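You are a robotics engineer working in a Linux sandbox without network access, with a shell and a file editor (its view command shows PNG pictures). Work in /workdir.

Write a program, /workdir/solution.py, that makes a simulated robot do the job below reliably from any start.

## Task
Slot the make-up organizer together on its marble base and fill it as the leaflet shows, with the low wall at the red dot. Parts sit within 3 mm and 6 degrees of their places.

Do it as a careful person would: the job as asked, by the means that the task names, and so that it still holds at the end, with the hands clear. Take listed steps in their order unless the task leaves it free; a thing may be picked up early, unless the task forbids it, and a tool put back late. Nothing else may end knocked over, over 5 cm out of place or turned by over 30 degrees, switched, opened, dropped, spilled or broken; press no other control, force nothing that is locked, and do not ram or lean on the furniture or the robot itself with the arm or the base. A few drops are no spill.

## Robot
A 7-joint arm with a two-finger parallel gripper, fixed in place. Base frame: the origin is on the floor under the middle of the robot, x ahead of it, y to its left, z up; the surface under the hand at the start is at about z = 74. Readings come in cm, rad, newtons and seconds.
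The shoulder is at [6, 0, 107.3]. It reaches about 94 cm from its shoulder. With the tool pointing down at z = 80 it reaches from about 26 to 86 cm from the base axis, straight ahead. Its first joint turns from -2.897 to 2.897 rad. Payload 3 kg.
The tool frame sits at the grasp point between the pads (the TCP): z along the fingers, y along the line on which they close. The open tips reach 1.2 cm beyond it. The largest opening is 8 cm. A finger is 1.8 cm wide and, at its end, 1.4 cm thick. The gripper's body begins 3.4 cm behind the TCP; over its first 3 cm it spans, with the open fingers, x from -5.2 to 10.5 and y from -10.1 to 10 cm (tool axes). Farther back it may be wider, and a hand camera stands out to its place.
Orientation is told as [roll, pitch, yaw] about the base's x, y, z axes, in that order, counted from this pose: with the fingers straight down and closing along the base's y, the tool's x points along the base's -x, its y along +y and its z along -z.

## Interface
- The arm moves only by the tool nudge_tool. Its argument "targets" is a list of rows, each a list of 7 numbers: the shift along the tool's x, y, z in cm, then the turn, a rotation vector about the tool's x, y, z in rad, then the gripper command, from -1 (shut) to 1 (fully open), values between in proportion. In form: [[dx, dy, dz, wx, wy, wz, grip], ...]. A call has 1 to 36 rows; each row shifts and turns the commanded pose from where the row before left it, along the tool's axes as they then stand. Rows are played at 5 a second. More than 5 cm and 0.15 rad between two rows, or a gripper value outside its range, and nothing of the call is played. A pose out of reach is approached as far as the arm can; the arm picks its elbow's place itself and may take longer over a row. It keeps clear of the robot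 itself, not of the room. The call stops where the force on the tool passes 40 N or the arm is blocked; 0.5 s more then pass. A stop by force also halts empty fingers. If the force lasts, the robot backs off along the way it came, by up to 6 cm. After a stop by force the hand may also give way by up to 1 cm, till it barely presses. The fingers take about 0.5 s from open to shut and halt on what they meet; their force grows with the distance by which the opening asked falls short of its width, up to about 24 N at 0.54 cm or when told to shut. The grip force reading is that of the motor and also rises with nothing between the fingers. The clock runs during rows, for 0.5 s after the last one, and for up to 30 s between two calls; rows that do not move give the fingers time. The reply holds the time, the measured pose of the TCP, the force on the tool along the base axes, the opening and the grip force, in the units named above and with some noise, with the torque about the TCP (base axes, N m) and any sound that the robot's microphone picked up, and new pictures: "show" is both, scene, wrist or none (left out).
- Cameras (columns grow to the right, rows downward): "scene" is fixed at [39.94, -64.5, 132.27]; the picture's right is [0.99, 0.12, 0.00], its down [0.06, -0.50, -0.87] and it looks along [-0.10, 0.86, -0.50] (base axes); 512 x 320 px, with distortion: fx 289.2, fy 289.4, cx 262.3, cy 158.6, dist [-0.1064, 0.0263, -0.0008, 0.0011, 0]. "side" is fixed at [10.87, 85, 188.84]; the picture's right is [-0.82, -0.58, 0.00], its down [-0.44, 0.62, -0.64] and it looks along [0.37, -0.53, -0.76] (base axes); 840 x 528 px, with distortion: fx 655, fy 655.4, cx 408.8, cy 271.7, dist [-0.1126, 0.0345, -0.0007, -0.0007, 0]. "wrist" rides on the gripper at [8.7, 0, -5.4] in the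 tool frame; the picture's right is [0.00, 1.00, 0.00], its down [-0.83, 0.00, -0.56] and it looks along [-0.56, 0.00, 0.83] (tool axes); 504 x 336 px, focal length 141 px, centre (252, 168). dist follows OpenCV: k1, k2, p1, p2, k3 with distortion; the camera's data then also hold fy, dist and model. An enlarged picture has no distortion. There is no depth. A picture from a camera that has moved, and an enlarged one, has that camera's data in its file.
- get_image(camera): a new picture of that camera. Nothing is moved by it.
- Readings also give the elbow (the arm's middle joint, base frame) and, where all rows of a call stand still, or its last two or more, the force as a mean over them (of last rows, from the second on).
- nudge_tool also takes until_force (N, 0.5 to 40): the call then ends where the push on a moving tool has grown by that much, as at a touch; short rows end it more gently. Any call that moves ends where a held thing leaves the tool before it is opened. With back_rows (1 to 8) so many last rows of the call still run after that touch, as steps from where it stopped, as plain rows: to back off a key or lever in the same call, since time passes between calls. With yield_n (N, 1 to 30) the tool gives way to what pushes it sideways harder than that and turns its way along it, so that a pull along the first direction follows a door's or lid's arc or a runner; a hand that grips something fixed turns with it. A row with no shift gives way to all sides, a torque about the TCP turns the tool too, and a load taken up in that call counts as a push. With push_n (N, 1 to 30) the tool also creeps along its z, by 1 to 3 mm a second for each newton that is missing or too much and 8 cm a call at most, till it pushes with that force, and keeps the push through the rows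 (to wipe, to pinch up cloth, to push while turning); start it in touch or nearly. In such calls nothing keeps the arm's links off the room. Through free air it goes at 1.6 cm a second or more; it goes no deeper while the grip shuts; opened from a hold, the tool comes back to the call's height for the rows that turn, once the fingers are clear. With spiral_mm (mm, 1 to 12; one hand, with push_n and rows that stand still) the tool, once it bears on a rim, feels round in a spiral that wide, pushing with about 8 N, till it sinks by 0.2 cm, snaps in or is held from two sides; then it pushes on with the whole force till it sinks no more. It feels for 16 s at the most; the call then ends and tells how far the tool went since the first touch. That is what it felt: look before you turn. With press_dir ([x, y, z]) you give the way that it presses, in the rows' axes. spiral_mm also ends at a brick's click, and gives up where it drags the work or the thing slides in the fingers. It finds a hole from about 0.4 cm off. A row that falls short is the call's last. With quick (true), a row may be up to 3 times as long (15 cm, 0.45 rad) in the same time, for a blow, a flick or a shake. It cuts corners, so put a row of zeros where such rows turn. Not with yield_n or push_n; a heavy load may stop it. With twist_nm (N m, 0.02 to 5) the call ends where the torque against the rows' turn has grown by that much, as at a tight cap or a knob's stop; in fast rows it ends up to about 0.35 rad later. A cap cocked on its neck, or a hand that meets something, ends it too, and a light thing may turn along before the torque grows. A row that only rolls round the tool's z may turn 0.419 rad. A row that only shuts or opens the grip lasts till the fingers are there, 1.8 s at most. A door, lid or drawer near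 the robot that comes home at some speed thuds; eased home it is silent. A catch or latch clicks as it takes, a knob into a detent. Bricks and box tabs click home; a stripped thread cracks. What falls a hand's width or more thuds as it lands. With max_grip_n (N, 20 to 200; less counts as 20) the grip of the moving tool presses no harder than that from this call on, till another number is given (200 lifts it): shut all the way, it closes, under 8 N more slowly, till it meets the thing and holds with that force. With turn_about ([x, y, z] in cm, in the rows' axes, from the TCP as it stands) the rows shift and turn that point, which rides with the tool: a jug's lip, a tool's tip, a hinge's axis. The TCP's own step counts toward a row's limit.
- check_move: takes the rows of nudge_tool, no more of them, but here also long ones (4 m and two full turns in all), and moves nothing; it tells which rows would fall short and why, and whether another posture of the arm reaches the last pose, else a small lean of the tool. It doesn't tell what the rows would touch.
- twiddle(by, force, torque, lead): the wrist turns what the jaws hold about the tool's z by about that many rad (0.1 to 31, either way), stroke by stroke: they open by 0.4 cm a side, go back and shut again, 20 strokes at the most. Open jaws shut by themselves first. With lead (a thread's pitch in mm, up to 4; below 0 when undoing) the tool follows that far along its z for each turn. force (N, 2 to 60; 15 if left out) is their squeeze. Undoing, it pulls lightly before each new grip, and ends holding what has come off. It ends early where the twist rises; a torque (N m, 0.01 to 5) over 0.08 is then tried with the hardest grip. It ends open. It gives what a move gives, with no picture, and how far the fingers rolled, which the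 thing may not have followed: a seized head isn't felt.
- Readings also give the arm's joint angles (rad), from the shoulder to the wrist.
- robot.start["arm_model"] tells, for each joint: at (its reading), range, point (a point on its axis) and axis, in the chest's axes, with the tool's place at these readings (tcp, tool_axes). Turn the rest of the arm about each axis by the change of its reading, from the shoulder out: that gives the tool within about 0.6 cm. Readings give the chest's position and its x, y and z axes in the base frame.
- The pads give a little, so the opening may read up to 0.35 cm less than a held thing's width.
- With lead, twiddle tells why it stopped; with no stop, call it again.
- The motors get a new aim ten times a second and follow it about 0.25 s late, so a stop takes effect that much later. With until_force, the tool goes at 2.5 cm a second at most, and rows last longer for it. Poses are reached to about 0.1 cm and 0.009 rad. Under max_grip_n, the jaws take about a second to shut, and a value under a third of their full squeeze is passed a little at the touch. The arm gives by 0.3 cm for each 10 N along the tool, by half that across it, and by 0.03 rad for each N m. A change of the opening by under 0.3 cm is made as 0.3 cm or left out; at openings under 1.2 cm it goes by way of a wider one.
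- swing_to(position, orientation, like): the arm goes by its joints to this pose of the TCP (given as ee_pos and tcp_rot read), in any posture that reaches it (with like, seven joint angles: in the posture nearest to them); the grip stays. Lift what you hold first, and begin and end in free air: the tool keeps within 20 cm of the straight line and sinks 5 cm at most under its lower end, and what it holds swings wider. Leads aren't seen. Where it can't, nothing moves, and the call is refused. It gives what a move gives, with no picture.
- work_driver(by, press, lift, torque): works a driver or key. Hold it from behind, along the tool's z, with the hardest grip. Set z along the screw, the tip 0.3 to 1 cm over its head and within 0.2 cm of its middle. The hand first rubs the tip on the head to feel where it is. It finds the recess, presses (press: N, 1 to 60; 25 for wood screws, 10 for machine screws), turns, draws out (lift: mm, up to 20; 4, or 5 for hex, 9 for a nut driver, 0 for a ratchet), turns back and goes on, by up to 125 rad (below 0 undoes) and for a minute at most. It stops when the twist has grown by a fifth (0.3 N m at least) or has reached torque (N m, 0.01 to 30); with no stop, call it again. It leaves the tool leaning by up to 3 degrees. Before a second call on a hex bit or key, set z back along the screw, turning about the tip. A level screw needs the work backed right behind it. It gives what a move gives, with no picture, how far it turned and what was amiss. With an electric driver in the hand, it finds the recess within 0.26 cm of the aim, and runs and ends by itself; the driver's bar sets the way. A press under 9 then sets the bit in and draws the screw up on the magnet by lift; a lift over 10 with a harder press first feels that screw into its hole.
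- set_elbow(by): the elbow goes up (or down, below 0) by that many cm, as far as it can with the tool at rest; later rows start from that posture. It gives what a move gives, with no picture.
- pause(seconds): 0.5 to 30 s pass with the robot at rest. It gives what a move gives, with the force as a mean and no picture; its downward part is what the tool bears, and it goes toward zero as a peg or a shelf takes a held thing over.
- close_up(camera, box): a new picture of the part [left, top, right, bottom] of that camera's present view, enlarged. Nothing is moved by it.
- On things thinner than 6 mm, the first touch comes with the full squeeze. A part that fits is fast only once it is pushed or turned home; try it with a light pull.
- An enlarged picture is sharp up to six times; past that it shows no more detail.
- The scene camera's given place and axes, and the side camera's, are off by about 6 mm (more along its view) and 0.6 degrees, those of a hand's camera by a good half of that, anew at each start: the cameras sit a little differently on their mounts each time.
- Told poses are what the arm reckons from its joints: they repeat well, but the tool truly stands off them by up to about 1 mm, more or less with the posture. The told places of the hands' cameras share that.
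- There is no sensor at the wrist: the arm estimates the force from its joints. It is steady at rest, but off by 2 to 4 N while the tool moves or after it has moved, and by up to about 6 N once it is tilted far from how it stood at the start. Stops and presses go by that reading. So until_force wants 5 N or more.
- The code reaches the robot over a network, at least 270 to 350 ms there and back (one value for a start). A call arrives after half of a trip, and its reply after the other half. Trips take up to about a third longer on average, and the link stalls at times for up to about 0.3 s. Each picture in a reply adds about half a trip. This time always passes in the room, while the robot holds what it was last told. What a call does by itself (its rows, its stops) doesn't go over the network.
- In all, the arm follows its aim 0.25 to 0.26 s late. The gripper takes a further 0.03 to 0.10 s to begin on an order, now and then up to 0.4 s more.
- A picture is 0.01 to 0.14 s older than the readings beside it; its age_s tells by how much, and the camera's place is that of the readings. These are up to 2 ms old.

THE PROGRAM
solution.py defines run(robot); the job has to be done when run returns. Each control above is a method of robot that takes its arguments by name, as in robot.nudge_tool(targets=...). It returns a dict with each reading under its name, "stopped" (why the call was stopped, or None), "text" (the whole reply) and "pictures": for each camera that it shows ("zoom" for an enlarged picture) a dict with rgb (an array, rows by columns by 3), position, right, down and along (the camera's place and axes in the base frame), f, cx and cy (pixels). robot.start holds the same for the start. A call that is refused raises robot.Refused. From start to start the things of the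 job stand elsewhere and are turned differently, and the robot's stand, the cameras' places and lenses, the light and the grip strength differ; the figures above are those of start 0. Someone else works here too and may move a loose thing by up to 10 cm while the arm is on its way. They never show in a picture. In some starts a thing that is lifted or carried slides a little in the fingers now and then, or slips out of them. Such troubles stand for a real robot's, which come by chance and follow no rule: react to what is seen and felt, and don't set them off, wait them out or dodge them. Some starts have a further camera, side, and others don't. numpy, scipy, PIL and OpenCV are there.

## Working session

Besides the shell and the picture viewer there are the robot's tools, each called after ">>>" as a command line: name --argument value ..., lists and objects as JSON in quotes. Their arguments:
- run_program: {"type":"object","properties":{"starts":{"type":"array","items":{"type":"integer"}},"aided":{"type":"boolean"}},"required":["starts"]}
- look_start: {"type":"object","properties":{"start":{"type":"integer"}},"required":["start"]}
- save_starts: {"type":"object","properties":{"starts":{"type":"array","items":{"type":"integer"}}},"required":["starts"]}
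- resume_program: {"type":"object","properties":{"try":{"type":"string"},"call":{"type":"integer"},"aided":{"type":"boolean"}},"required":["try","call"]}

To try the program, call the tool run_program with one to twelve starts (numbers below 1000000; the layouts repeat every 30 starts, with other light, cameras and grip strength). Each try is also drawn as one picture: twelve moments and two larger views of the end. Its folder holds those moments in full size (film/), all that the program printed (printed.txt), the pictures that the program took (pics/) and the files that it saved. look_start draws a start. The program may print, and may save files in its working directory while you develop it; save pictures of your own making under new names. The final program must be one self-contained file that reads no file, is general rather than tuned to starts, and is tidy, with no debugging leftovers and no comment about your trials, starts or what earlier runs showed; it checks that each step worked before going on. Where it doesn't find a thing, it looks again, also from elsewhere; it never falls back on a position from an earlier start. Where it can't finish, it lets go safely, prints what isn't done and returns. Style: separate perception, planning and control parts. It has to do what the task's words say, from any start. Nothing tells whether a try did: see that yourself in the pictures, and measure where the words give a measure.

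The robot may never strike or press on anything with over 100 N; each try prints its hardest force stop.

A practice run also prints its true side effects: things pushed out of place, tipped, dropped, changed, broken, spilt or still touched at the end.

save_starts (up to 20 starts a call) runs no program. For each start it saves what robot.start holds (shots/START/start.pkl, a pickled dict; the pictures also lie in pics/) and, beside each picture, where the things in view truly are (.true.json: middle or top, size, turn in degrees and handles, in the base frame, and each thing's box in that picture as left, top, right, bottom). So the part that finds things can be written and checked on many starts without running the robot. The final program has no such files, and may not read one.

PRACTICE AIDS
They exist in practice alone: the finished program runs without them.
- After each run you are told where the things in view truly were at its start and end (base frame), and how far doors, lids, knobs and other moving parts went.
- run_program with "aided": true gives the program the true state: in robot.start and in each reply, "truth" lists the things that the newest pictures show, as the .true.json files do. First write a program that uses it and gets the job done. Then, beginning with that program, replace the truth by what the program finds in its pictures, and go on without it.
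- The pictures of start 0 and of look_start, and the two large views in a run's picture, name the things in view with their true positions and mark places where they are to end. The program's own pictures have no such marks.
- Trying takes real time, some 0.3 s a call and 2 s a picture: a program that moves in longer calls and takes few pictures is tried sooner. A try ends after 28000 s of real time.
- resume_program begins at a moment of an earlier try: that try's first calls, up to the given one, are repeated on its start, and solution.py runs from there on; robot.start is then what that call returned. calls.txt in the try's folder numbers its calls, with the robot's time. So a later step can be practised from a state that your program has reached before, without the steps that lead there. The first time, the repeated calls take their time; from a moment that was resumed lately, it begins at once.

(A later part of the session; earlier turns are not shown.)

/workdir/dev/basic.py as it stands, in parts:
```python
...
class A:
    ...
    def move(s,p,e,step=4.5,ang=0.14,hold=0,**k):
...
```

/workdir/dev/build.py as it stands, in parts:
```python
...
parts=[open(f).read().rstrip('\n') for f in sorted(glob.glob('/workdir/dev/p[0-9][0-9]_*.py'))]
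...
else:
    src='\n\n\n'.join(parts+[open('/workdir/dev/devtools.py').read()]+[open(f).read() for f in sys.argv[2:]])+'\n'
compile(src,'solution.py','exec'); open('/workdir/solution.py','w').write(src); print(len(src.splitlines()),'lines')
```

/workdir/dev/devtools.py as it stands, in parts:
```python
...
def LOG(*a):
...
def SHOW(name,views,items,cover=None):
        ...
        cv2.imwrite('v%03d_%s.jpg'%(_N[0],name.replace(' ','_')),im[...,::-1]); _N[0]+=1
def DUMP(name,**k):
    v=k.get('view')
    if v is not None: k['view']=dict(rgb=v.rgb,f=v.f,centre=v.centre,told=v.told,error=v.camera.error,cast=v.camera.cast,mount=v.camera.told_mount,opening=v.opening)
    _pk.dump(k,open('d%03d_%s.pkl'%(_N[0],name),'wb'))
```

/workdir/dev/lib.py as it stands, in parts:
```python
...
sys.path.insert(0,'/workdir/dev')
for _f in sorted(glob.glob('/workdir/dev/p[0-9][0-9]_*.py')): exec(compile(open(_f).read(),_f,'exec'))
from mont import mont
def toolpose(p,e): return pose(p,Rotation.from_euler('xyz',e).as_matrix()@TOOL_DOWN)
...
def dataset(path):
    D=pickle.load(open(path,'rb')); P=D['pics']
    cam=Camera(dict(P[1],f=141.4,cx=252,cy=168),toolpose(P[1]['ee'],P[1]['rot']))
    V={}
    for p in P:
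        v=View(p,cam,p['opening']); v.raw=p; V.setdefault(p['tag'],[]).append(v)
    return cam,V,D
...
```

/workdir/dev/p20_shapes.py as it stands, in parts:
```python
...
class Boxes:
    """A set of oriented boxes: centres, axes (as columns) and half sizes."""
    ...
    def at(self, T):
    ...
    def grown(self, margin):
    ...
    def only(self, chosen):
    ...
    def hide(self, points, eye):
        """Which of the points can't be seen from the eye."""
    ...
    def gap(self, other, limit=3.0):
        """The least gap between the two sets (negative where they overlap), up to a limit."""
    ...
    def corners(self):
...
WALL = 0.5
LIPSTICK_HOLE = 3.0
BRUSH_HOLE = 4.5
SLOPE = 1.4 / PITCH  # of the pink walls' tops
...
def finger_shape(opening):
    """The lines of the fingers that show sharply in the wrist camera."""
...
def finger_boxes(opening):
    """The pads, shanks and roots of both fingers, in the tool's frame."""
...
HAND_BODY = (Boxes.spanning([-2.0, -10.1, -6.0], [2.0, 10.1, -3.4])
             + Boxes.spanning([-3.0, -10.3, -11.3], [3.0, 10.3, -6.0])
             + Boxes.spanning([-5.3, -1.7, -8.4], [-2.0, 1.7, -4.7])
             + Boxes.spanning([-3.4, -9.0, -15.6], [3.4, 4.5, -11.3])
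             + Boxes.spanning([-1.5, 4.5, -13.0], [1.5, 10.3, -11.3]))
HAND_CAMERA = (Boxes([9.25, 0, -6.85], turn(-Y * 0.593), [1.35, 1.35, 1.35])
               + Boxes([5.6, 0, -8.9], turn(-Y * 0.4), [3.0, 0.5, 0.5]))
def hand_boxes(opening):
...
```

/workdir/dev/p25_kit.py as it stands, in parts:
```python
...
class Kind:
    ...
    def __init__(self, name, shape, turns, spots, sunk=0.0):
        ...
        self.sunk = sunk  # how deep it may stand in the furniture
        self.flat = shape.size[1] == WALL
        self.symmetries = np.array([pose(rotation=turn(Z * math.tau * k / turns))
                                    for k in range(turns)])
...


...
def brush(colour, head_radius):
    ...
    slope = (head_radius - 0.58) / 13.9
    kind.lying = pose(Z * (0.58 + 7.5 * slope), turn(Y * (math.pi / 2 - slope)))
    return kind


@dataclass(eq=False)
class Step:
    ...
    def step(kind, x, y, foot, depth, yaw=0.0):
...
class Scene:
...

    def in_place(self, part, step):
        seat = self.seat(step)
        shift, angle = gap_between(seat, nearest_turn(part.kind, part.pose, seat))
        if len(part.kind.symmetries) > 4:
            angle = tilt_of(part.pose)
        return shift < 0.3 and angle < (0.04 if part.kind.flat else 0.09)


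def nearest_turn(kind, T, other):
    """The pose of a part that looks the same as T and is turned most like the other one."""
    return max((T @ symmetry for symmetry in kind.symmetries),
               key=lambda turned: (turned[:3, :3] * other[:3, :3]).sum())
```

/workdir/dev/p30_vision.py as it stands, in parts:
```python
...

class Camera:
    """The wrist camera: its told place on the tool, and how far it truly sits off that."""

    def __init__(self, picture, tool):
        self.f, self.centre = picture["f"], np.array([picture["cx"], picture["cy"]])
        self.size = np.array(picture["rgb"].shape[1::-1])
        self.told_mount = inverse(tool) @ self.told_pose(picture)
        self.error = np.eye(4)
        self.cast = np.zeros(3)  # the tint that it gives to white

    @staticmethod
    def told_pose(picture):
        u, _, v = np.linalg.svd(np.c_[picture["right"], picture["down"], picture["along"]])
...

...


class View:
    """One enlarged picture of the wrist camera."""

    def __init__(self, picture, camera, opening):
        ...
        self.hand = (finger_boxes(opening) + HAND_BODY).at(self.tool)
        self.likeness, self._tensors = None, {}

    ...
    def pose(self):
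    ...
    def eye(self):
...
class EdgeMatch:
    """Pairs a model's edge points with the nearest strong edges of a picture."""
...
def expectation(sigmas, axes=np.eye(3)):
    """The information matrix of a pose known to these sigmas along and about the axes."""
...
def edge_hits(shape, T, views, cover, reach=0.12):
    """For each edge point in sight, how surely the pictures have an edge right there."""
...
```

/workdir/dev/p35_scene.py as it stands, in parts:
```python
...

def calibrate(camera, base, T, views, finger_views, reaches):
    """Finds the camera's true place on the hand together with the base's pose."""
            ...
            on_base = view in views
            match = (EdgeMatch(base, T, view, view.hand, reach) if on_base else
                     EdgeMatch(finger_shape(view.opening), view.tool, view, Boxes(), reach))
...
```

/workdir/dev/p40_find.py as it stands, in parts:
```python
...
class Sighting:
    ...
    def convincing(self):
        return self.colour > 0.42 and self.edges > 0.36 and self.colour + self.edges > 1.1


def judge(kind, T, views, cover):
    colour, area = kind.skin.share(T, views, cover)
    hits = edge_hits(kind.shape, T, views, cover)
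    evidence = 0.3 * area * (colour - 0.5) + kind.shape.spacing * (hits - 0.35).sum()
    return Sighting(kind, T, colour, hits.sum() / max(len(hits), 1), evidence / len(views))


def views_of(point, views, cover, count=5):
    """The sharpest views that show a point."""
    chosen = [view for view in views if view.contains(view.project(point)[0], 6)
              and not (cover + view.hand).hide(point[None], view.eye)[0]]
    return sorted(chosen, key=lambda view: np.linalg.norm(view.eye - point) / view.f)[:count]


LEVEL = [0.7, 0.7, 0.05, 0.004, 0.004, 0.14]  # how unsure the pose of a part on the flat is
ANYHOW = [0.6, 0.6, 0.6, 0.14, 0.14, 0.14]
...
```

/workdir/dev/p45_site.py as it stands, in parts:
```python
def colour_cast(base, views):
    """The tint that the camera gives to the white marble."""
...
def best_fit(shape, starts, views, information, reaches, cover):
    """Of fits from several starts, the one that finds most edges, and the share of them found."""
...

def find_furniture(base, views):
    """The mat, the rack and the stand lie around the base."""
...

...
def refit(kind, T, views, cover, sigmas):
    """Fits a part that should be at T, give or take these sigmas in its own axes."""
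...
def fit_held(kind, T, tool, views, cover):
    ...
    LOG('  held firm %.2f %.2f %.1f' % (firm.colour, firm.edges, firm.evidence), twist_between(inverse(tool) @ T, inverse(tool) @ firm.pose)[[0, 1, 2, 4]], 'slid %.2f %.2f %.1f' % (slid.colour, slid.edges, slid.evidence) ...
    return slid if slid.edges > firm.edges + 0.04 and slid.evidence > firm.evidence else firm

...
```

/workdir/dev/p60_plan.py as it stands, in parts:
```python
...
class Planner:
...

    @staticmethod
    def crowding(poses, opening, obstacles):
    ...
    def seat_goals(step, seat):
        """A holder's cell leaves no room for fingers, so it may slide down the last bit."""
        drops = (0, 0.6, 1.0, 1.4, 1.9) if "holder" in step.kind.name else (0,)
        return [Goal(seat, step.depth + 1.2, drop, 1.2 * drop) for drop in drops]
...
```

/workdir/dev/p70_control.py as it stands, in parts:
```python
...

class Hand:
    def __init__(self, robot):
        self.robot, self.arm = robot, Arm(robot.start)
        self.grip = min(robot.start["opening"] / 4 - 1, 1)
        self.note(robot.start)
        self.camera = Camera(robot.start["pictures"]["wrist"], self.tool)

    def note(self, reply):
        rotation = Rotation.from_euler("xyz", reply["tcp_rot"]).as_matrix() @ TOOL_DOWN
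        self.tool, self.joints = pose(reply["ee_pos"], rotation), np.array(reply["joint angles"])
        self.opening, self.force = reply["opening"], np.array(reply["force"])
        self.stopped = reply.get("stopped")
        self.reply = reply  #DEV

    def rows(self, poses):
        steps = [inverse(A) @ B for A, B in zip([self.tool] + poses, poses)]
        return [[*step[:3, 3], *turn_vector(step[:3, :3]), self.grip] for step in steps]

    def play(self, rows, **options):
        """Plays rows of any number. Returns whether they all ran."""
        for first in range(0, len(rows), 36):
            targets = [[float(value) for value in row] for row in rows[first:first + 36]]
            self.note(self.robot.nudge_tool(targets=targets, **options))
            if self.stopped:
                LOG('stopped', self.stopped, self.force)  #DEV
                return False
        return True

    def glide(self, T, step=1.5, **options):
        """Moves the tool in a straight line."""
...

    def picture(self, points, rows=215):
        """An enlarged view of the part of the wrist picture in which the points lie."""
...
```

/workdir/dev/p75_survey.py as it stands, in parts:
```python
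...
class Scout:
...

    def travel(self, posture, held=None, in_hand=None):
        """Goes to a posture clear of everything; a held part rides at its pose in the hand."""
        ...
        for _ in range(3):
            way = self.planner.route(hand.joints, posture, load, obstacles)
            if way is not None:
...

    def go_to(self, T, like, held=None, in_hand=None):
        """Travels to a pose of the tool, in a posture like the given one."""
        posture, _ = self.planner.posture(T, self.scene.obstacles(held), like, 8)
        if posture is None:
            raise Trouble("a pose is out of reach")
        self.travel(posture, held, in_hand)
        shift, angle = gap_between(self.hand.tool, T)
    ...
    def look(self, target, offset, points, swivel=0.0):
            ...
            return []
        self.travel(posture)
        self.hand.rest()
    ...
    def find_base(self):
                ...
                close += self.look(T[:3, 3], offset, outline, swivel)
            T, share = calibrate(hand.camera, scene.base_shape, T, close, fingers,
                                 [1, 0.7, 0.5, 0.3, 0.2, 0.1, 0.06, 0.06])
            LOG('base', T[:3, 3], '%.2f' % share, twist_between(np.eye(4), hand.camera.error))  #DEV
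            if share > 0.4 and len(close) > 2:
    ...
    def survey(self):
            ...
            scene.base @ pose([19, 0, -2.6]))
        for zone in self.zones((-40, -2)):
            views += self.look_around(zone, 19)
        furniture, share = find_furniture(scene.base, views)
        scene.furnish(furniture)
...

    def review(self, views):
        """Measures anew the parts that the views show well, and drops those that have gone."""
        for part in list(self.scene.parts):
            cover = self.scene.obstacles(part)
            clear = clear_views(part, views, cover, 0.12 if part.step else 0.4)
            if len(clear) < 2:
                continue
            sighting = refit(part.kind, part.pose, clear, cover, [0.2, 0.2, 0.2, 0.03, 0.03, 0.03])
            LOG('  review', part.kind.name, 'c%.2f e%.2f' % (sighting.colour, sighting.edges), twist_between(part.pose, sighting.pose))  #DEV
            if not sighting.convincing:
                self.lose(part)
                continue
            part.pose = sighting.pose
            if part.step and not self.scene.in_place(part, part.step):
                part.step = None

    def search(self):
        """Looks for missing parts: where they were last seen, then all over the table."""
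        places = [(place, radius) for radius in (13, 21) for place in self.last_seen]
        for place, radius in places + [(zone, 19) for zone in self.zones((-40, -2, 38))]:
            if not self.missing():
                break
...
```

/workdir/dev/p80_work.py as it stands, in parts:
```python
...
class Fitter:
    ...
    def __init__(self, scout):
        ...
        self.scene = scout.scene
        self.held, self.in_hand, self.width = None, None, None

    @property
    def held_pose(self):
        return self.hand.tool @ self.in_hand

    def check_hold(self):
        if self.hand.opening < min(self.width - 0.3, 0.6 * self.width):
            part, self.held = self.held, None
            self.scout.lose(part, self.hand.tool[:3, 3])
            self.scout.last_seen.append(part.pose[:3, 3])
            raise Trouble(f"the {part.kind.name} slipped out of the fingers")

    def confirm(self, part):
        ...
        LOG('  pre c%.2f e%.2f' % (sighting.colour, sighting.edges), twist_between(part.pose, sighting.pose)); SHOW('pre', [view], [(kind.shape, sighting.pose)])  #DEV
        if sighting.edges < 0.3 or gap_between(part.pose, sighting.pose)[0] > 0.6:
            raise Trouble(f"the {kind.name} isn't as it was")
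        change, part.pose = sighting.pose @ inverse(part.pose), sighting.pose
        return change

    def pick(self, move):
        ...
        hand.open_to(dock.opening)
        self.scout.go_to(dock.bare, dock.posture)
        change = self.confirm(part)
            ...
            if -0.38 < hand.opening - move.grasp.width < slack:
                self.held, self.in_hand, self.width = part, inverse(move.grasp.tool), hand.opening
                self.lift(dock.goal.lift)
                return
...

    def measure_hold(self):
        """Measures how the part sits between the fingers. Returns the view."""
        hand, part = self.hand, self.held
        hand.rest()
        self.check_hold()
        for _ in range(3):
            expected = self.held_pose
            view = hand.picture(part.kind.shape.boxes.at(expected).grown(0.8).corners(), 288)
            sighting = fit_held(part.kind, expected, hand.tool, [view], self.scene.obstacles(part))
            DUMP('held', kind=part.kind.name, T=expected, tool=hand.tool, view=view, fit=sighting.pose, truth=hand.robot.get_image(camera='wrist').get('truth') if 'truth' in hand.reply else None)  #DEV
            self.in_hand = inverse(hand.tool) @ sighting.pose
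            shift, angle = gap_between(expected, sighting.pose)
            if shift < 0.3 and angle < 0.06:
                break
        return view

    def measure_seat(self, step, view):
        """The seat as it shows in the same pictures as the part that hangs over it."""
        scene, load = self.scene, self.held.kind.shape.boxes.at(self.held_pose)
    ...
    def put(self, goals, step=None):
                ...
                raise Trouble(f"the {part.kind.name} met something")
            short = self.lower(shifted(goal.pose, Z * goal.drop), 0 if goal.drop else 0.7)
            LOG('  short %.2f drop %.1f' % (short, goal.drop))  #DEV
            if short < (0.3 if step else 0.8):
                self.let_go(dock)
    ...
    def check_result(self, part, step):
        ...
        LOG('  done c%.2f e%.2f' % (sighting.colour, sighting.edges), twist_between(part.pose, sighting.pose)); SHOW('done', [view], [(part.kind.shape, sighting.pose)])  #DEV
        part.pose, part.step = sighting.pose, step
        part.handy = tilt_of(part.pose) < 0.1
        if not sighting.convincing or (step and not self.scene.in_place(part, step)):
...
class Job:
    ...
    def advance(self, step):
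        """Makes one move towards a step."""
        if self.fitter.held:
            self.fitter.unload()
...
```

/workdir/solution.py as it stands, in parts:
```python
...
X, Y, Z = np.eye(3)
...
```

```bash
cd /workdir/dev; cat > ed.py <<'E'
def sub(f,a,b):
    f='/workdir/dev/'+f; s=open(f).read(); assert s.count(a)==1,(f,a[:60],s.count(a)); open(f,'w').write(s.replace(a,b))
def between(f,a,z,b):
    """replace from a up to (not including) z"""
    f='/workdir/dev/'+f; s=open(f).read(); assert s.count(a)==1,(f,a[:60],s.count(a)); i=s.index(a); j=len(s) if z is None else s.index(z,i+len(a)); open(f,'w').write(s[:i]+b+s[j:])
E
python3 - <<'E'
from ed import *
between('p30_vision.py','class Camera:','    @staticmethod','''class Camera:
    """A camera's told place, on the tool or in the room, and how far it truly sits off that."""

    def __init__(self, name, picture, carrier=np.eye(4)):
        self.name, self.size = name, np.array(picture["rgb"].shape[1::-1])
        self.f, self.centre = picture["f"], np.array([picture["cx"], picture["cy"]])
        self.barrel = picture.get("dist", (0, 0))[:2]
        self.told_mount = inverse(carrier) @ self.told_pose(picture)
        self.error = np.eye(4)
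        self.cast = np.zeros(3)  # the tint that it gives to white

''')
between('p30_vision.py','''

class View:''','        self.likeness, self._tensors','''
    def box(self, points, rows=np.inf):
        """The part of the picture, down to some row, that shows these points of its carrier."""
        local = apply(inverse(self.mount), points)
        flat = local[:, :2] / np.maximum(local[:, 2:], 0.5)
        squared = np.minimum((flat ** 2).sum(1, keepdims=True), 3)
        bent = flat * (1 + self.barrel[0] * squared + self.barrel[1] * squared ** 2)
        pixels, limit = bent * self.f + self.centre, np.minimum(self.size, [np.inf, rows])
        low = np.clip(pixels.min(0) - 3, 0, limit - 30)
        high = np.clip(pixels.max(0) + 3, low + 30, limit)
        return np.round(np.r_[low, high]).astype(int).tolist()


class View:
    """One enlarged picture, with the boxes of the robot that may hide things in it."""

    def __init__(self, picture, camera, robot):
        self.rgb, self.camera, self.robot = picture["rgb"], camera, robot
        self.f, self.centre = picture["f"], np.array([picture["cx"], picture["cy"]]) - 0.5
        self.told = camera.told_pose(picture)
''')
import glob,re
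for f in glob.glob('p[0-9][0-9]_*.py'):
    s=open(f).read(); open(f,'w').write(s.replace('view.hand','view.robot'))
s=open('devtools.py').read().replace('v.hand','v.robot'); open('devtools.py','w').write(s)

sub('p35_scene.py','def calibrate(camera, base, T, views, finger_views, reaches):','def calibrate_wrist(camera, base, T, views, fingers, finger_views, reaches):')
sub('p35_scene.py','''            match = (EdgeMatch(base, T, view, view.robot, reach) if on_base else
                     EdgeMatch(finger_shape(view.opening), view.tool, view, Boxes(), reach))
''','''            tool = view.told @ inverse(camera.told_mount)
            match = (EdgeMatch(base, T, view, view.robot, reach) if on_base else
                     EdgeMatch(fingers, tool, view, Boxes(), reach))
''')
sub('p45_site.py','def find_furniture(','''def calibrate_fixed(camera, shape, T, views, cover):
    """Finds a fixed camera's true place from how it shows a shape that is known to be at T."""
    told = camera.told_mount
    starts = [shifted(T, told[:3, :3] @ [x, y, 0])
              for x, y in itertools.product((0, -1.5, 1.5), repeat=2)]
    shown, share = best_fit(shape, starts, views, expectation([1.2] * 3 + [0.012] * 3),
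                            [1.2, 0.7, 0.4, 0.25, 0.15, 0.12], cover)
    camera.error = inverse(told) @ T @ inverse(shown) @ told
    return share


def find_furniture(''')

# holders: which end has the hole
sub('p40_find.py','''def judge(kind, T, views, cover):
    colour, area = kind.skin.share(T, views, cover)
    hits = edge_hits(kind.shape, T, views, cover)
    evidence = 0.3 * area * (colour - 0.5) + kind.shape.spacing * (hits - 0.35).sum()
    return Sighting(kind, T, colour, hits.sum() / max(len(hits), 1), evidence / len(views))
''','''def judge(kind, T, views, cover):
    """How well the pictures bear out a pose. A holder is turned over if its hole says so."""
    def sighting(T):
        colour, area = kind.skin.share(T, views, cover)
        hits = edge_hits(kind.shape, T, views, cover)
        evidence = 0.3 * area * (colour - 0.5) + kind.shape.spacing * (hits - 0.35).sum()
        return Sighting(kind, T, colour, hits.sum() / max(len(hits), 1), evidence / len(views))

    found = sighting(T)
    if kind.hollow:
        over = sighting(T @ pose(rotation=turn(X * math.pi)))
        if over.evidence > found.evidence + 0.6 * np.sign(T[2, 2] + 0.5):
            return over
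    return found
''')
sub('p40_find.py','''        return self.colour > 0.42 and self.edges > 0.36 and self.colour + self.edges > 1.1
''','''        return self.colour > 0.35 and self.edges > 0.36 and self.colour + self.edges > 1.1

    @property
    def possible(self):
        """Enough for a part that was there a moment ago, in whatever light."""
        return self.edges > 0.33 and (self.colour > 0.2 or self.kind.flat)
''')
sub('p25_kit.py','''        self.flat = shape.size[1] == WALL
''','''        self.flat, self.round = shape.size[1] == WALL, turns > 4
        self.hollow = "hole" in shape.colours
''')
sub('p25_kit.py','''    kind.lying = pose(Z * (0.58 + 7.5 * slope), turn(Y * (math.pi / 2 - slope)))
''','''    kind.lying = pose(Z * (0.58 + 7.5 * slope), turn(Y * (math.pi / 2 - slope)))
    head = kind.shape.boxes.only([-1]).grown(0.2)
    for grasp in kind.grasps:  # the head should not hide the tip from the wrist camera
        grasp.cost += 4 * head.hide(-7 * Z[None], apply(grasp.tool, HAND_CAMERA.centres[0] + 1.4 * Z))[0]
''')
sub('p20_shapes.py','BRUSH_HOLE = 4.5','BRUSH_HOLE = 4.0')
between('p25_kit.py','    def in_place(self','def nearest_turn','''    def in_place(self, part, step):
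        seat = self.seat(step)
        if part.kind.round:  # a brush leans in its hole, and its height shows poorly
            return np.abs(part.pose - seat)[:3, 3].max() < 0.9 and tilt_of(part.pose) < 0.11
        shift, angle = gap_between(seat, nearest_turn(part.kind, part.pose, seat))
        return shift < 0.35 and angle < (0.04 if part.kind.flat else 0.09)

    def locked(self, part):
        """Whether parts that were put in later keep this one from coming out."""
        later = [other for other in self.parts[self.parts.index(part) + 1:] if other.step]
        if part.step and part.kind.flat:
            return any(not other.kind.flat or other.boxes.gap(part.boxes) < 0 for other in later)
        return bool(part.step) and any(other.step.host is part.step for other in later)

    def record(self, part, step):
        """Notes a part as seated; the parts are listed in the order in which they went in."""
        self.parts.remove(part)
        self.parts.append(part)
        part.step = step


''')
sub('p60_plan.py','drops = (0, 0.6, 1.0, 1.4, 1.9) if "holder" in step.kind.name else (0,)','drops = (0, 0.6, 1.0, 1.4, 1.9) if step.kind.hollow else (0,)')

# hand
between('p70_control.py','class Hand:','    def rows(','''class Hand:
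    def __init__(self, robot):
        self.robot, self.arm = robot, Arm(robot.start)
        self.grip = min(robot.start["opening"] / 4 - 1, 1)
        self.held, self.in_hand = None, None  # a part, and its pose in the tool's frame
        self.note(robot.start)
        self.camera = Camera("wrist", robot.start["pictures"]["wrist"], self.tool)
        self.room_camera = Camera("scene", robot.start["pictures"]["scene"])

    def note(self, reply):
        rotation = Rotation.from_euler("xyz", reply["tcp_rot"]).as_matrix() @ TOOL_DOWN
        self.tool, self.joints = pose(reply["ee_pos"], rotation), np.array(reply["joint angles"])
        self.opening, self.force = reply["opening"], np.array(reply["force"])
        self.stopped = reply.get("stopped")
        if self.held:
            self.held.pose = self.tool @ self.in_hand
        self.reply = reply  #DEV

    def hold(self, part, T):
        """Notes that a part, which is now at T, rides with the tool."""
        self.held, self.in_hand, part.pose = part, inverse(self.tool) @ T, T

    @property
    def load(self):
        """The boxes of the hand and of what it holds, in the tool's frame."""
        boxes = hand_boxes(self.opening)
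        return boxes + self.held.kind.shape.boxes.at(self.in_hand) if self.held else boxes

''')
between('p70_control.py','    def picture(self',None,'''    def close_up(self, camera, box, robot):
        reply = self.robot.close_up(camera=camera.name, box=box)
        return View(reply["pictures"]["zoom"], camera, robot)

    def picture(self, points, rows=215):
        """An enlarged view of the part of the wrist picture in which the points lie."""
        return self.close_up(self.camera, self.camera.box(apply(inverse(self.tool), points), rows),
                             (finger_boxes(self.opening) + HAND_BODY).at(self.tool))

    def room_picture(self, points):
        """The same from the camera that is fixed in the room."""
        centres, radii = self.arm.balls(self.joints)
        links = Boxes(centres, [np.eye(3)] * len(radii), np.outer(radii, [0.9] * 3))
        return self.close_up(self.room_camera, self.room_camera.box(points),
                             links + hand_boxes(self.opening).grown(0.15).at(self.tool))
''')

# scout
between('p75_survey.py','    def travel(self','        for _ in range(3):','''    def travel(self, posture):
        """Goes to a posture, keeping the hand and what it holds clear of everything."""
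        hand, obstacles = self.hand, self.scene.obstacles(self.hand.held)
''')
sub('p75_survey.py','route(hand.joints, posture, load, obstacles)','route(hand.joints, posture, hand.load, obstacles)')
sub('p75_survey.py','def go_to(self, T, like, held=None, in_hand=None):','def go_to(self, T, like):')
sub('p75_survey.py','self.scene.obstacles(held), like, 8)','self.scene.obstacles(self.hand.held), like, 8)')
sub('p75_survey.py','self.travel(posture, held, in_hand)','self.travel(posture)')
sub('p75_survey.py','''            T, share = calibrate(hand.camera, scene.base_shape, T, close, fingers,
                                 [1, 0.7, 0.5, 0.3, 0.2, 0.1, 0.06, 0.06])
''','''            T, share = calibrate_wrist(hand.camera, scene.base_shape, T, close,
                                       finger_shape(hand.opening), fingers,
                                       [1, 0.7, 0.5, 0.3, 0.2, 0.1, 0.06, 0.06])
''')
sub('p75_survey.py','''        for zone in self.zones((-40, -2)):
            views += self.look_around(zone, 19)
''','''        outline, from_room = apply(scene.base, box_corners([-11, -14, -2], [11, 14, 0])), []
        for zone in self.zones((-2, -40)):
            views += self.look_around(zone, 19)
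            from_room.append(self.hand.room_picture(outline))
        DUMP('cal', base=scene.base, views=from_room + [self.hand.room_picture(apply(scene.base, box_corners([-15, -39, -2], [17, 39, 0])))])  #DEV
        self.room_share = calibrate_fixed(self.hand.room_camera, scene.base_shape, scene.base, from_room, Boxes())
        self.hand.room_camera.cast = colour_cast(scene.base, from_room)
        LOG('room %.2f' % self.room_share, twist_between(np.eye(4), self.hand.room_camera.error)); SHOW('room', from_room, [(scene.base_shape, scene.base)])  #DEV
''')
between('p75_survey.py','    def review(self','    def search(','''    def review(self, views):
        """Measures anew the parts that the views show well, and drops those that have gone."""
        scene = self.scene
        for part in list(scene.parts):
            if part is self.hand.held or scene.locked(part):
                continue
            cover = scene.obstacles(part)
            clear = clear_views(part, views, cover, 0.12 if part.step else 0.4)
            if len(clear) < 2:
                continue
            sighting = refit(part.kind, part.pose, clear, cover, [0.2, 0.2, 0.2, 0.03, 0.03, 0.03])
            LOG('  review', part.kind.name, 'c%.2f e%.2f' % (sighting.colour, sighting.edges), twist_between(part.pose, sighting.pose))  #DEV
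            if not (sighting.convincing or sighting.possible and (part.step or part.kind.flat)):
                self.lose(part)
                continue
            part.pose = sighting.pose
            if part.step and not scene.in_place(part, part.step):
                LOG('  unseated', part.kind.name)  #DEV
                part.step = None

''')

# fitter
f='/workdir/dev/p80_work.py'; s=open(f).read()
s=s.replace('''        self.held, self.in_hand, self.width = None, None, None

    @property
    def held_pose(self):
        return self.hand.tool @ self.in_hand
''','''        self.width, self.origin = None, None  # of the grip, and where the part was taken
''')
s=s.replace('''            part, self.held = self.held, None
            self.scout.lose(part, self.hand.tool[:3, 3])
            self.scout.last_seen.append(part.pose[:3, 3])
''','''            part, self.hand.held = self.hand.held, None
            self.scout.lose(part)
            self.scout.last_seen.append(self.origin)
''')
s=s.replace('''                self.held, self.in_hand, self.width = part, inverse(move.grasp.tool), hand.opening
''','''                self.width, self.origin, part.step = hand.opening, part.pose[:3, 3], None
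                hand.hold(part, hand.tool @ inverse(move.grasp.tool))
''')
s=s.replace('self.held_pose','self.hand.held.pose').replace('self.in_hand','self.hand.in_hand').replace('self.fitter.held','self.hand.held').replace('self.held','self.hand.held')
s=s.replace('dock.posture, self.hand.held, self.hand.in_hand)','dock.posture)')
open(f,'w').write(s)
between('p80_work.py','    def measure_hold(self):','    def measure_seat','''    def measure_hold(self):
        """Measures how the part sits between the fingers. Returns the wrist camera's view."""
        hand, part = self.hand, self.hand.held
        hand.rest()
        self.check_hold()
        for _ in range(3):
            expected = part.pose
            views = [hand.picture(part.boxes.grown(0.8).corners(), 288),
                     hand.room_picture(part.boxes.grown(3).corners())]
            sighting = fit_held(part.kind, expected, hand.tool, views, self.scene.obstacles(part))
            DUMP('held', kind=part.kind.name, T=expected, tool=hand.tool, views=views, cover=vars(self.scene.obstacles(part)), fit=sighting.pose, truth=hand.robot.get_image(camera='wrist').get('truth') if 'truth' in hand.reply else None); SHOW('held', views[1:], [(part.kind.shape, sighting.pose)])  #DEV
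            hand.hold(part, sighting.pose)
            shift, angle = gap_between(expected, sighting.pose)
            if shift < 0.3 and angle < 0.06:
                break
        return views[0]

''')
sub('p80_work.py','''        if sighting.edges < 0.3 or gap_between(part.pose, sighting.pose)[0] > 0.6:
''','''        shift, angle = gap_between(part.pose, sighting.pose)
        if sighting.edges < 0.3 or shift > 0.6 or angle > 0.2:
''')
sub('p80_work.py','0 if goal.drop else 0.7)','0 if goal.drop else 0.9)')
sub('p80_work.py','if short < (0.3 if step else 0.8):','if short < (0.3 if part.kind.flat else 0.9):')
sub('p80_work.py','''        part.pose, part.step = sighting.pose, step
''','''        part.pose = sighting.pose
        self.scene.record(part, step)
''')
sub('p45_site.py','return slid if slid.edges > firm.edges + 0.04 and slid.evidence > firm.evidence else firm','return slid if slid.edges > firm.edges + 0.04 and slid.evidence > firm.evidence + 2 else firm')
between('devtools.py','def DUMP',None,'''def DUMP(name,**k):
    k['views']=[dict(rgb=cv2.imencode('.png',v.rgb)[1],f=v.f,centre=v.centre,told=v.told,error=v.camera.error,cast=v.camera.cast,mount=v.camera.told_mount,robot=vars(v.robot)) for v in k['views']]
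    _pk.dump(k,open('d%03d_%s.pkl'%(_N[0],name),'wb'))
''')
sub('lib.py','Camera(dict(P[1]',"Camera('wrist',dict(P[1]")
sub('lib.py',"v=View(p,cam,p['opening']);","v=View(p,cam,(finger_boxes(p['opening'])+HAND_BODY).at(toolpose(p['ee'],p['rot'])));")
E
cat >> lib.py <<'E'
def undump(path):
    D=pickle.load(open(path,'rb')); out=[]
    for d in D['views']:
        cam=Camera.__new__(Camera); cam.told_mount,cam.error,cam.cast=d['mount'],d['error'],d['cast']
        v=View.__new__(View); v.rgb=cv2.imdecode(d['rgb'],1); v.camera=cam; v.f=d['f']; v.centre=d['centre']; v.told=d['told']; v.robot=Boxes(**d['robot']); v.likeness=None; v._tensors={}; out.append(v)
    D['views']=out
    if 'cover' in D: D['cover']=Boxes(**D['cover'])
    return D
E
python3 build.py dev; python3 -m pyflakes ../solution.py 2>&1 | head; sed -n 1,30p p80_work.py | head -28; export OMP_NUM_THREADS=1 OPENBLAS_NUM_THREADS=1; timeout 300 python3 t21.py 10
```

```text
2251 lines
python3.13: No module named pyflakes
# ======================================================================================
# Control: picking parts up and putting them in
# ======================================================================================

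class Fitter:
    """Carries out moves, checking each stage by sight and by feel."""

    NUDGES = 0.12 * np.array([0 * X, 0 * X, X, -X, Y, -Y])  # for one try at a seat after another

    def __init__(self, scout):
        self.scout, self.hand, self.planner = scout, scout.hand, scout.planner
        self.scene = scout.scene
        self.width, self.origin = None, None  # of the grip, and where the part was taken

    def check_hold(self):
        if self.hand.opening < min(self.width - 0.3, 0.6 * self.width):
            part, self.hand.held = self.hand.held, None
            self.scout.lose(part)
            self.scout.last_seen.append(self.origin)
            raise Trouble(f"the {part.kind.name} slipped out of the fingers")

    def confirm(self, part):
        """Looks at a part from just above it. Returns the small shift that it shows."""
        scene, kind = self.scene, part.kind
        wide = self.hand.picture(part.pose[:3, 3] + box_corners([-20, -20, -4], [20, 20, 6]))
        for other in scene.loose():
            cover = scene.obstacles(other)
            if (not other.kind.flat and clear_views(other, [wide], cover, 0.6)
10 32s >yell(5,12s) >teal(5,7s)
```

```bash
cd /workdir; for s in 30 32 35 40; do echo $s $(tail -1 runs/014_start$s/log.txt | cut -c1-5) $(stat -c '%y' runs/014_start$s/v000_pre.jpg runs/014_start$s/log.txt | cut -c12-19); done
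cat > dev/lint.py <<'E'
import ast,builtins,sys,symtable
src=open('/workdir/solution.py').read(); tree=ast.parse(src)
top=symtable.symtable(src,'s','exec'); known={s.get_name() for s in top.get_symbols() if s.is_assigned() or s.is_imported() or s.is_namespace()}|set(dir(builtins))
used=set()
def walk(t):
    for s in t.get_symbols():
        if s.is_referenced() and (s.is_global() or t is top):
            used.add(s.get_name())
            if s.get_name() not in known: print('undefined',s.get_name(),'in',t.get_name())
        if t.get_type()=='function' and s.is_local() and not s.is_referenced() and not s.get_name().startswith(('_','.')) and s.get_name()!='self' and not any(s.get_name() in [x.get_name() for x in c.get_symbols()] for c in t.get_children()): print('unused local',s.get_name(),'in',t.get_name())
    for c in t.get_children(): walk(c)
walk(top)
print('unused globals',sorted(known-set(dir(builtins))-used))
defs={n.name for c in tree.body if isinstance(c,ast.ClassDef) for n in c.body if isinstance(n,ast.FunctionDef)}
stores={n.attr for n in ast.walk(tree) if isinstance(n,ast.Attribute) and isinstance(n.ctx,ast.Store)}
fields={n.target.id for c in tree.body if isinstance(c,ast.ClassDef) for n in c.body if isinstance(n,ast.AnnAssign)}|{t.id for c in tree.body if isinstance(c,ast.ClassDef) for n in c.body if isinstance(n,ast.Assign) for t in n.targets if isinstance(t,ast.Name)}
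loads=[n for n in ast.walk(tree) if isinstance(n,ast.Attribute) and isinstance(n.ctx,ast.Load)]
print('unused members',sorted((defs|stores|fields)-{n.attr for n in loads}-{d for d in defs if d.startswith('__')}))
mine={'self','hand','scene','part','kind','planner','scout','dock','move','goal','step','view','camera','grasp','sighting','fitter'}
print('unknown members',sorted({n.attr for n in loads if (isinstance(n.value,ast.Name) and n.value.id in mine or isinstance(n.value,ast.Attribute) and n.value.attr in mine)}-defs-stores-fields))
print('long lines',sum(len(l)>100 and not l.endswith('#DEV') for l in src.splitlines()))
E
python3 dev/lint.py
```

```text
30 1075 02:59:19 03:14:43
32 977 02:59:00 03:13:05
35 291 02:59:10 03:01:40
40 2405 02:59:19 03:36:53
unused local twist in poses_between
unused local face in edge
unused local other_face in edge
unused local colour in block
unused local ticks in block
unused local level in block
unused local normal in block
unused local angles in rounded
unused local half in block
unused local sideways in block
unused local step in leaflet_steps
unused local pink in leaflet_steps
unused local pale in leaflet_steps
unused local name in genexpr
unused local shape in edge_matches
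unused local T in edge_matches
unused local cover in edge_matches
unused local reach in edge_matches
unused local cover in views_of
unused local colour in sightings_at
unused local least in sightings_at
unused local points in colour_cast
unused local shape in best_fit
unused local views in best_fit
unused local information in best_fit
unused local reaches in best_fit
unused local cover in best_fit
unused local furniture in find_leaflet
unused local least in clear_views
unused local shown in clear_views
unused local top in sources
unused local weight in sources
unused local seat in seat_goals
unused local hope in next_move
unused local stance in rest_goals
unused local outward in viewpoint
unused globals ['ConvexHull', 'run']
unused members ['spread']
unknown members []
long lines 17
```

```bash
cd /workdir; sed -i "/unused local/d" dev/lint.py; python3 dev/lint.py
```

```text
unused globals ['ConvexHull', 'run']
unused members ['spread']
unknown members []
long lines 17
```

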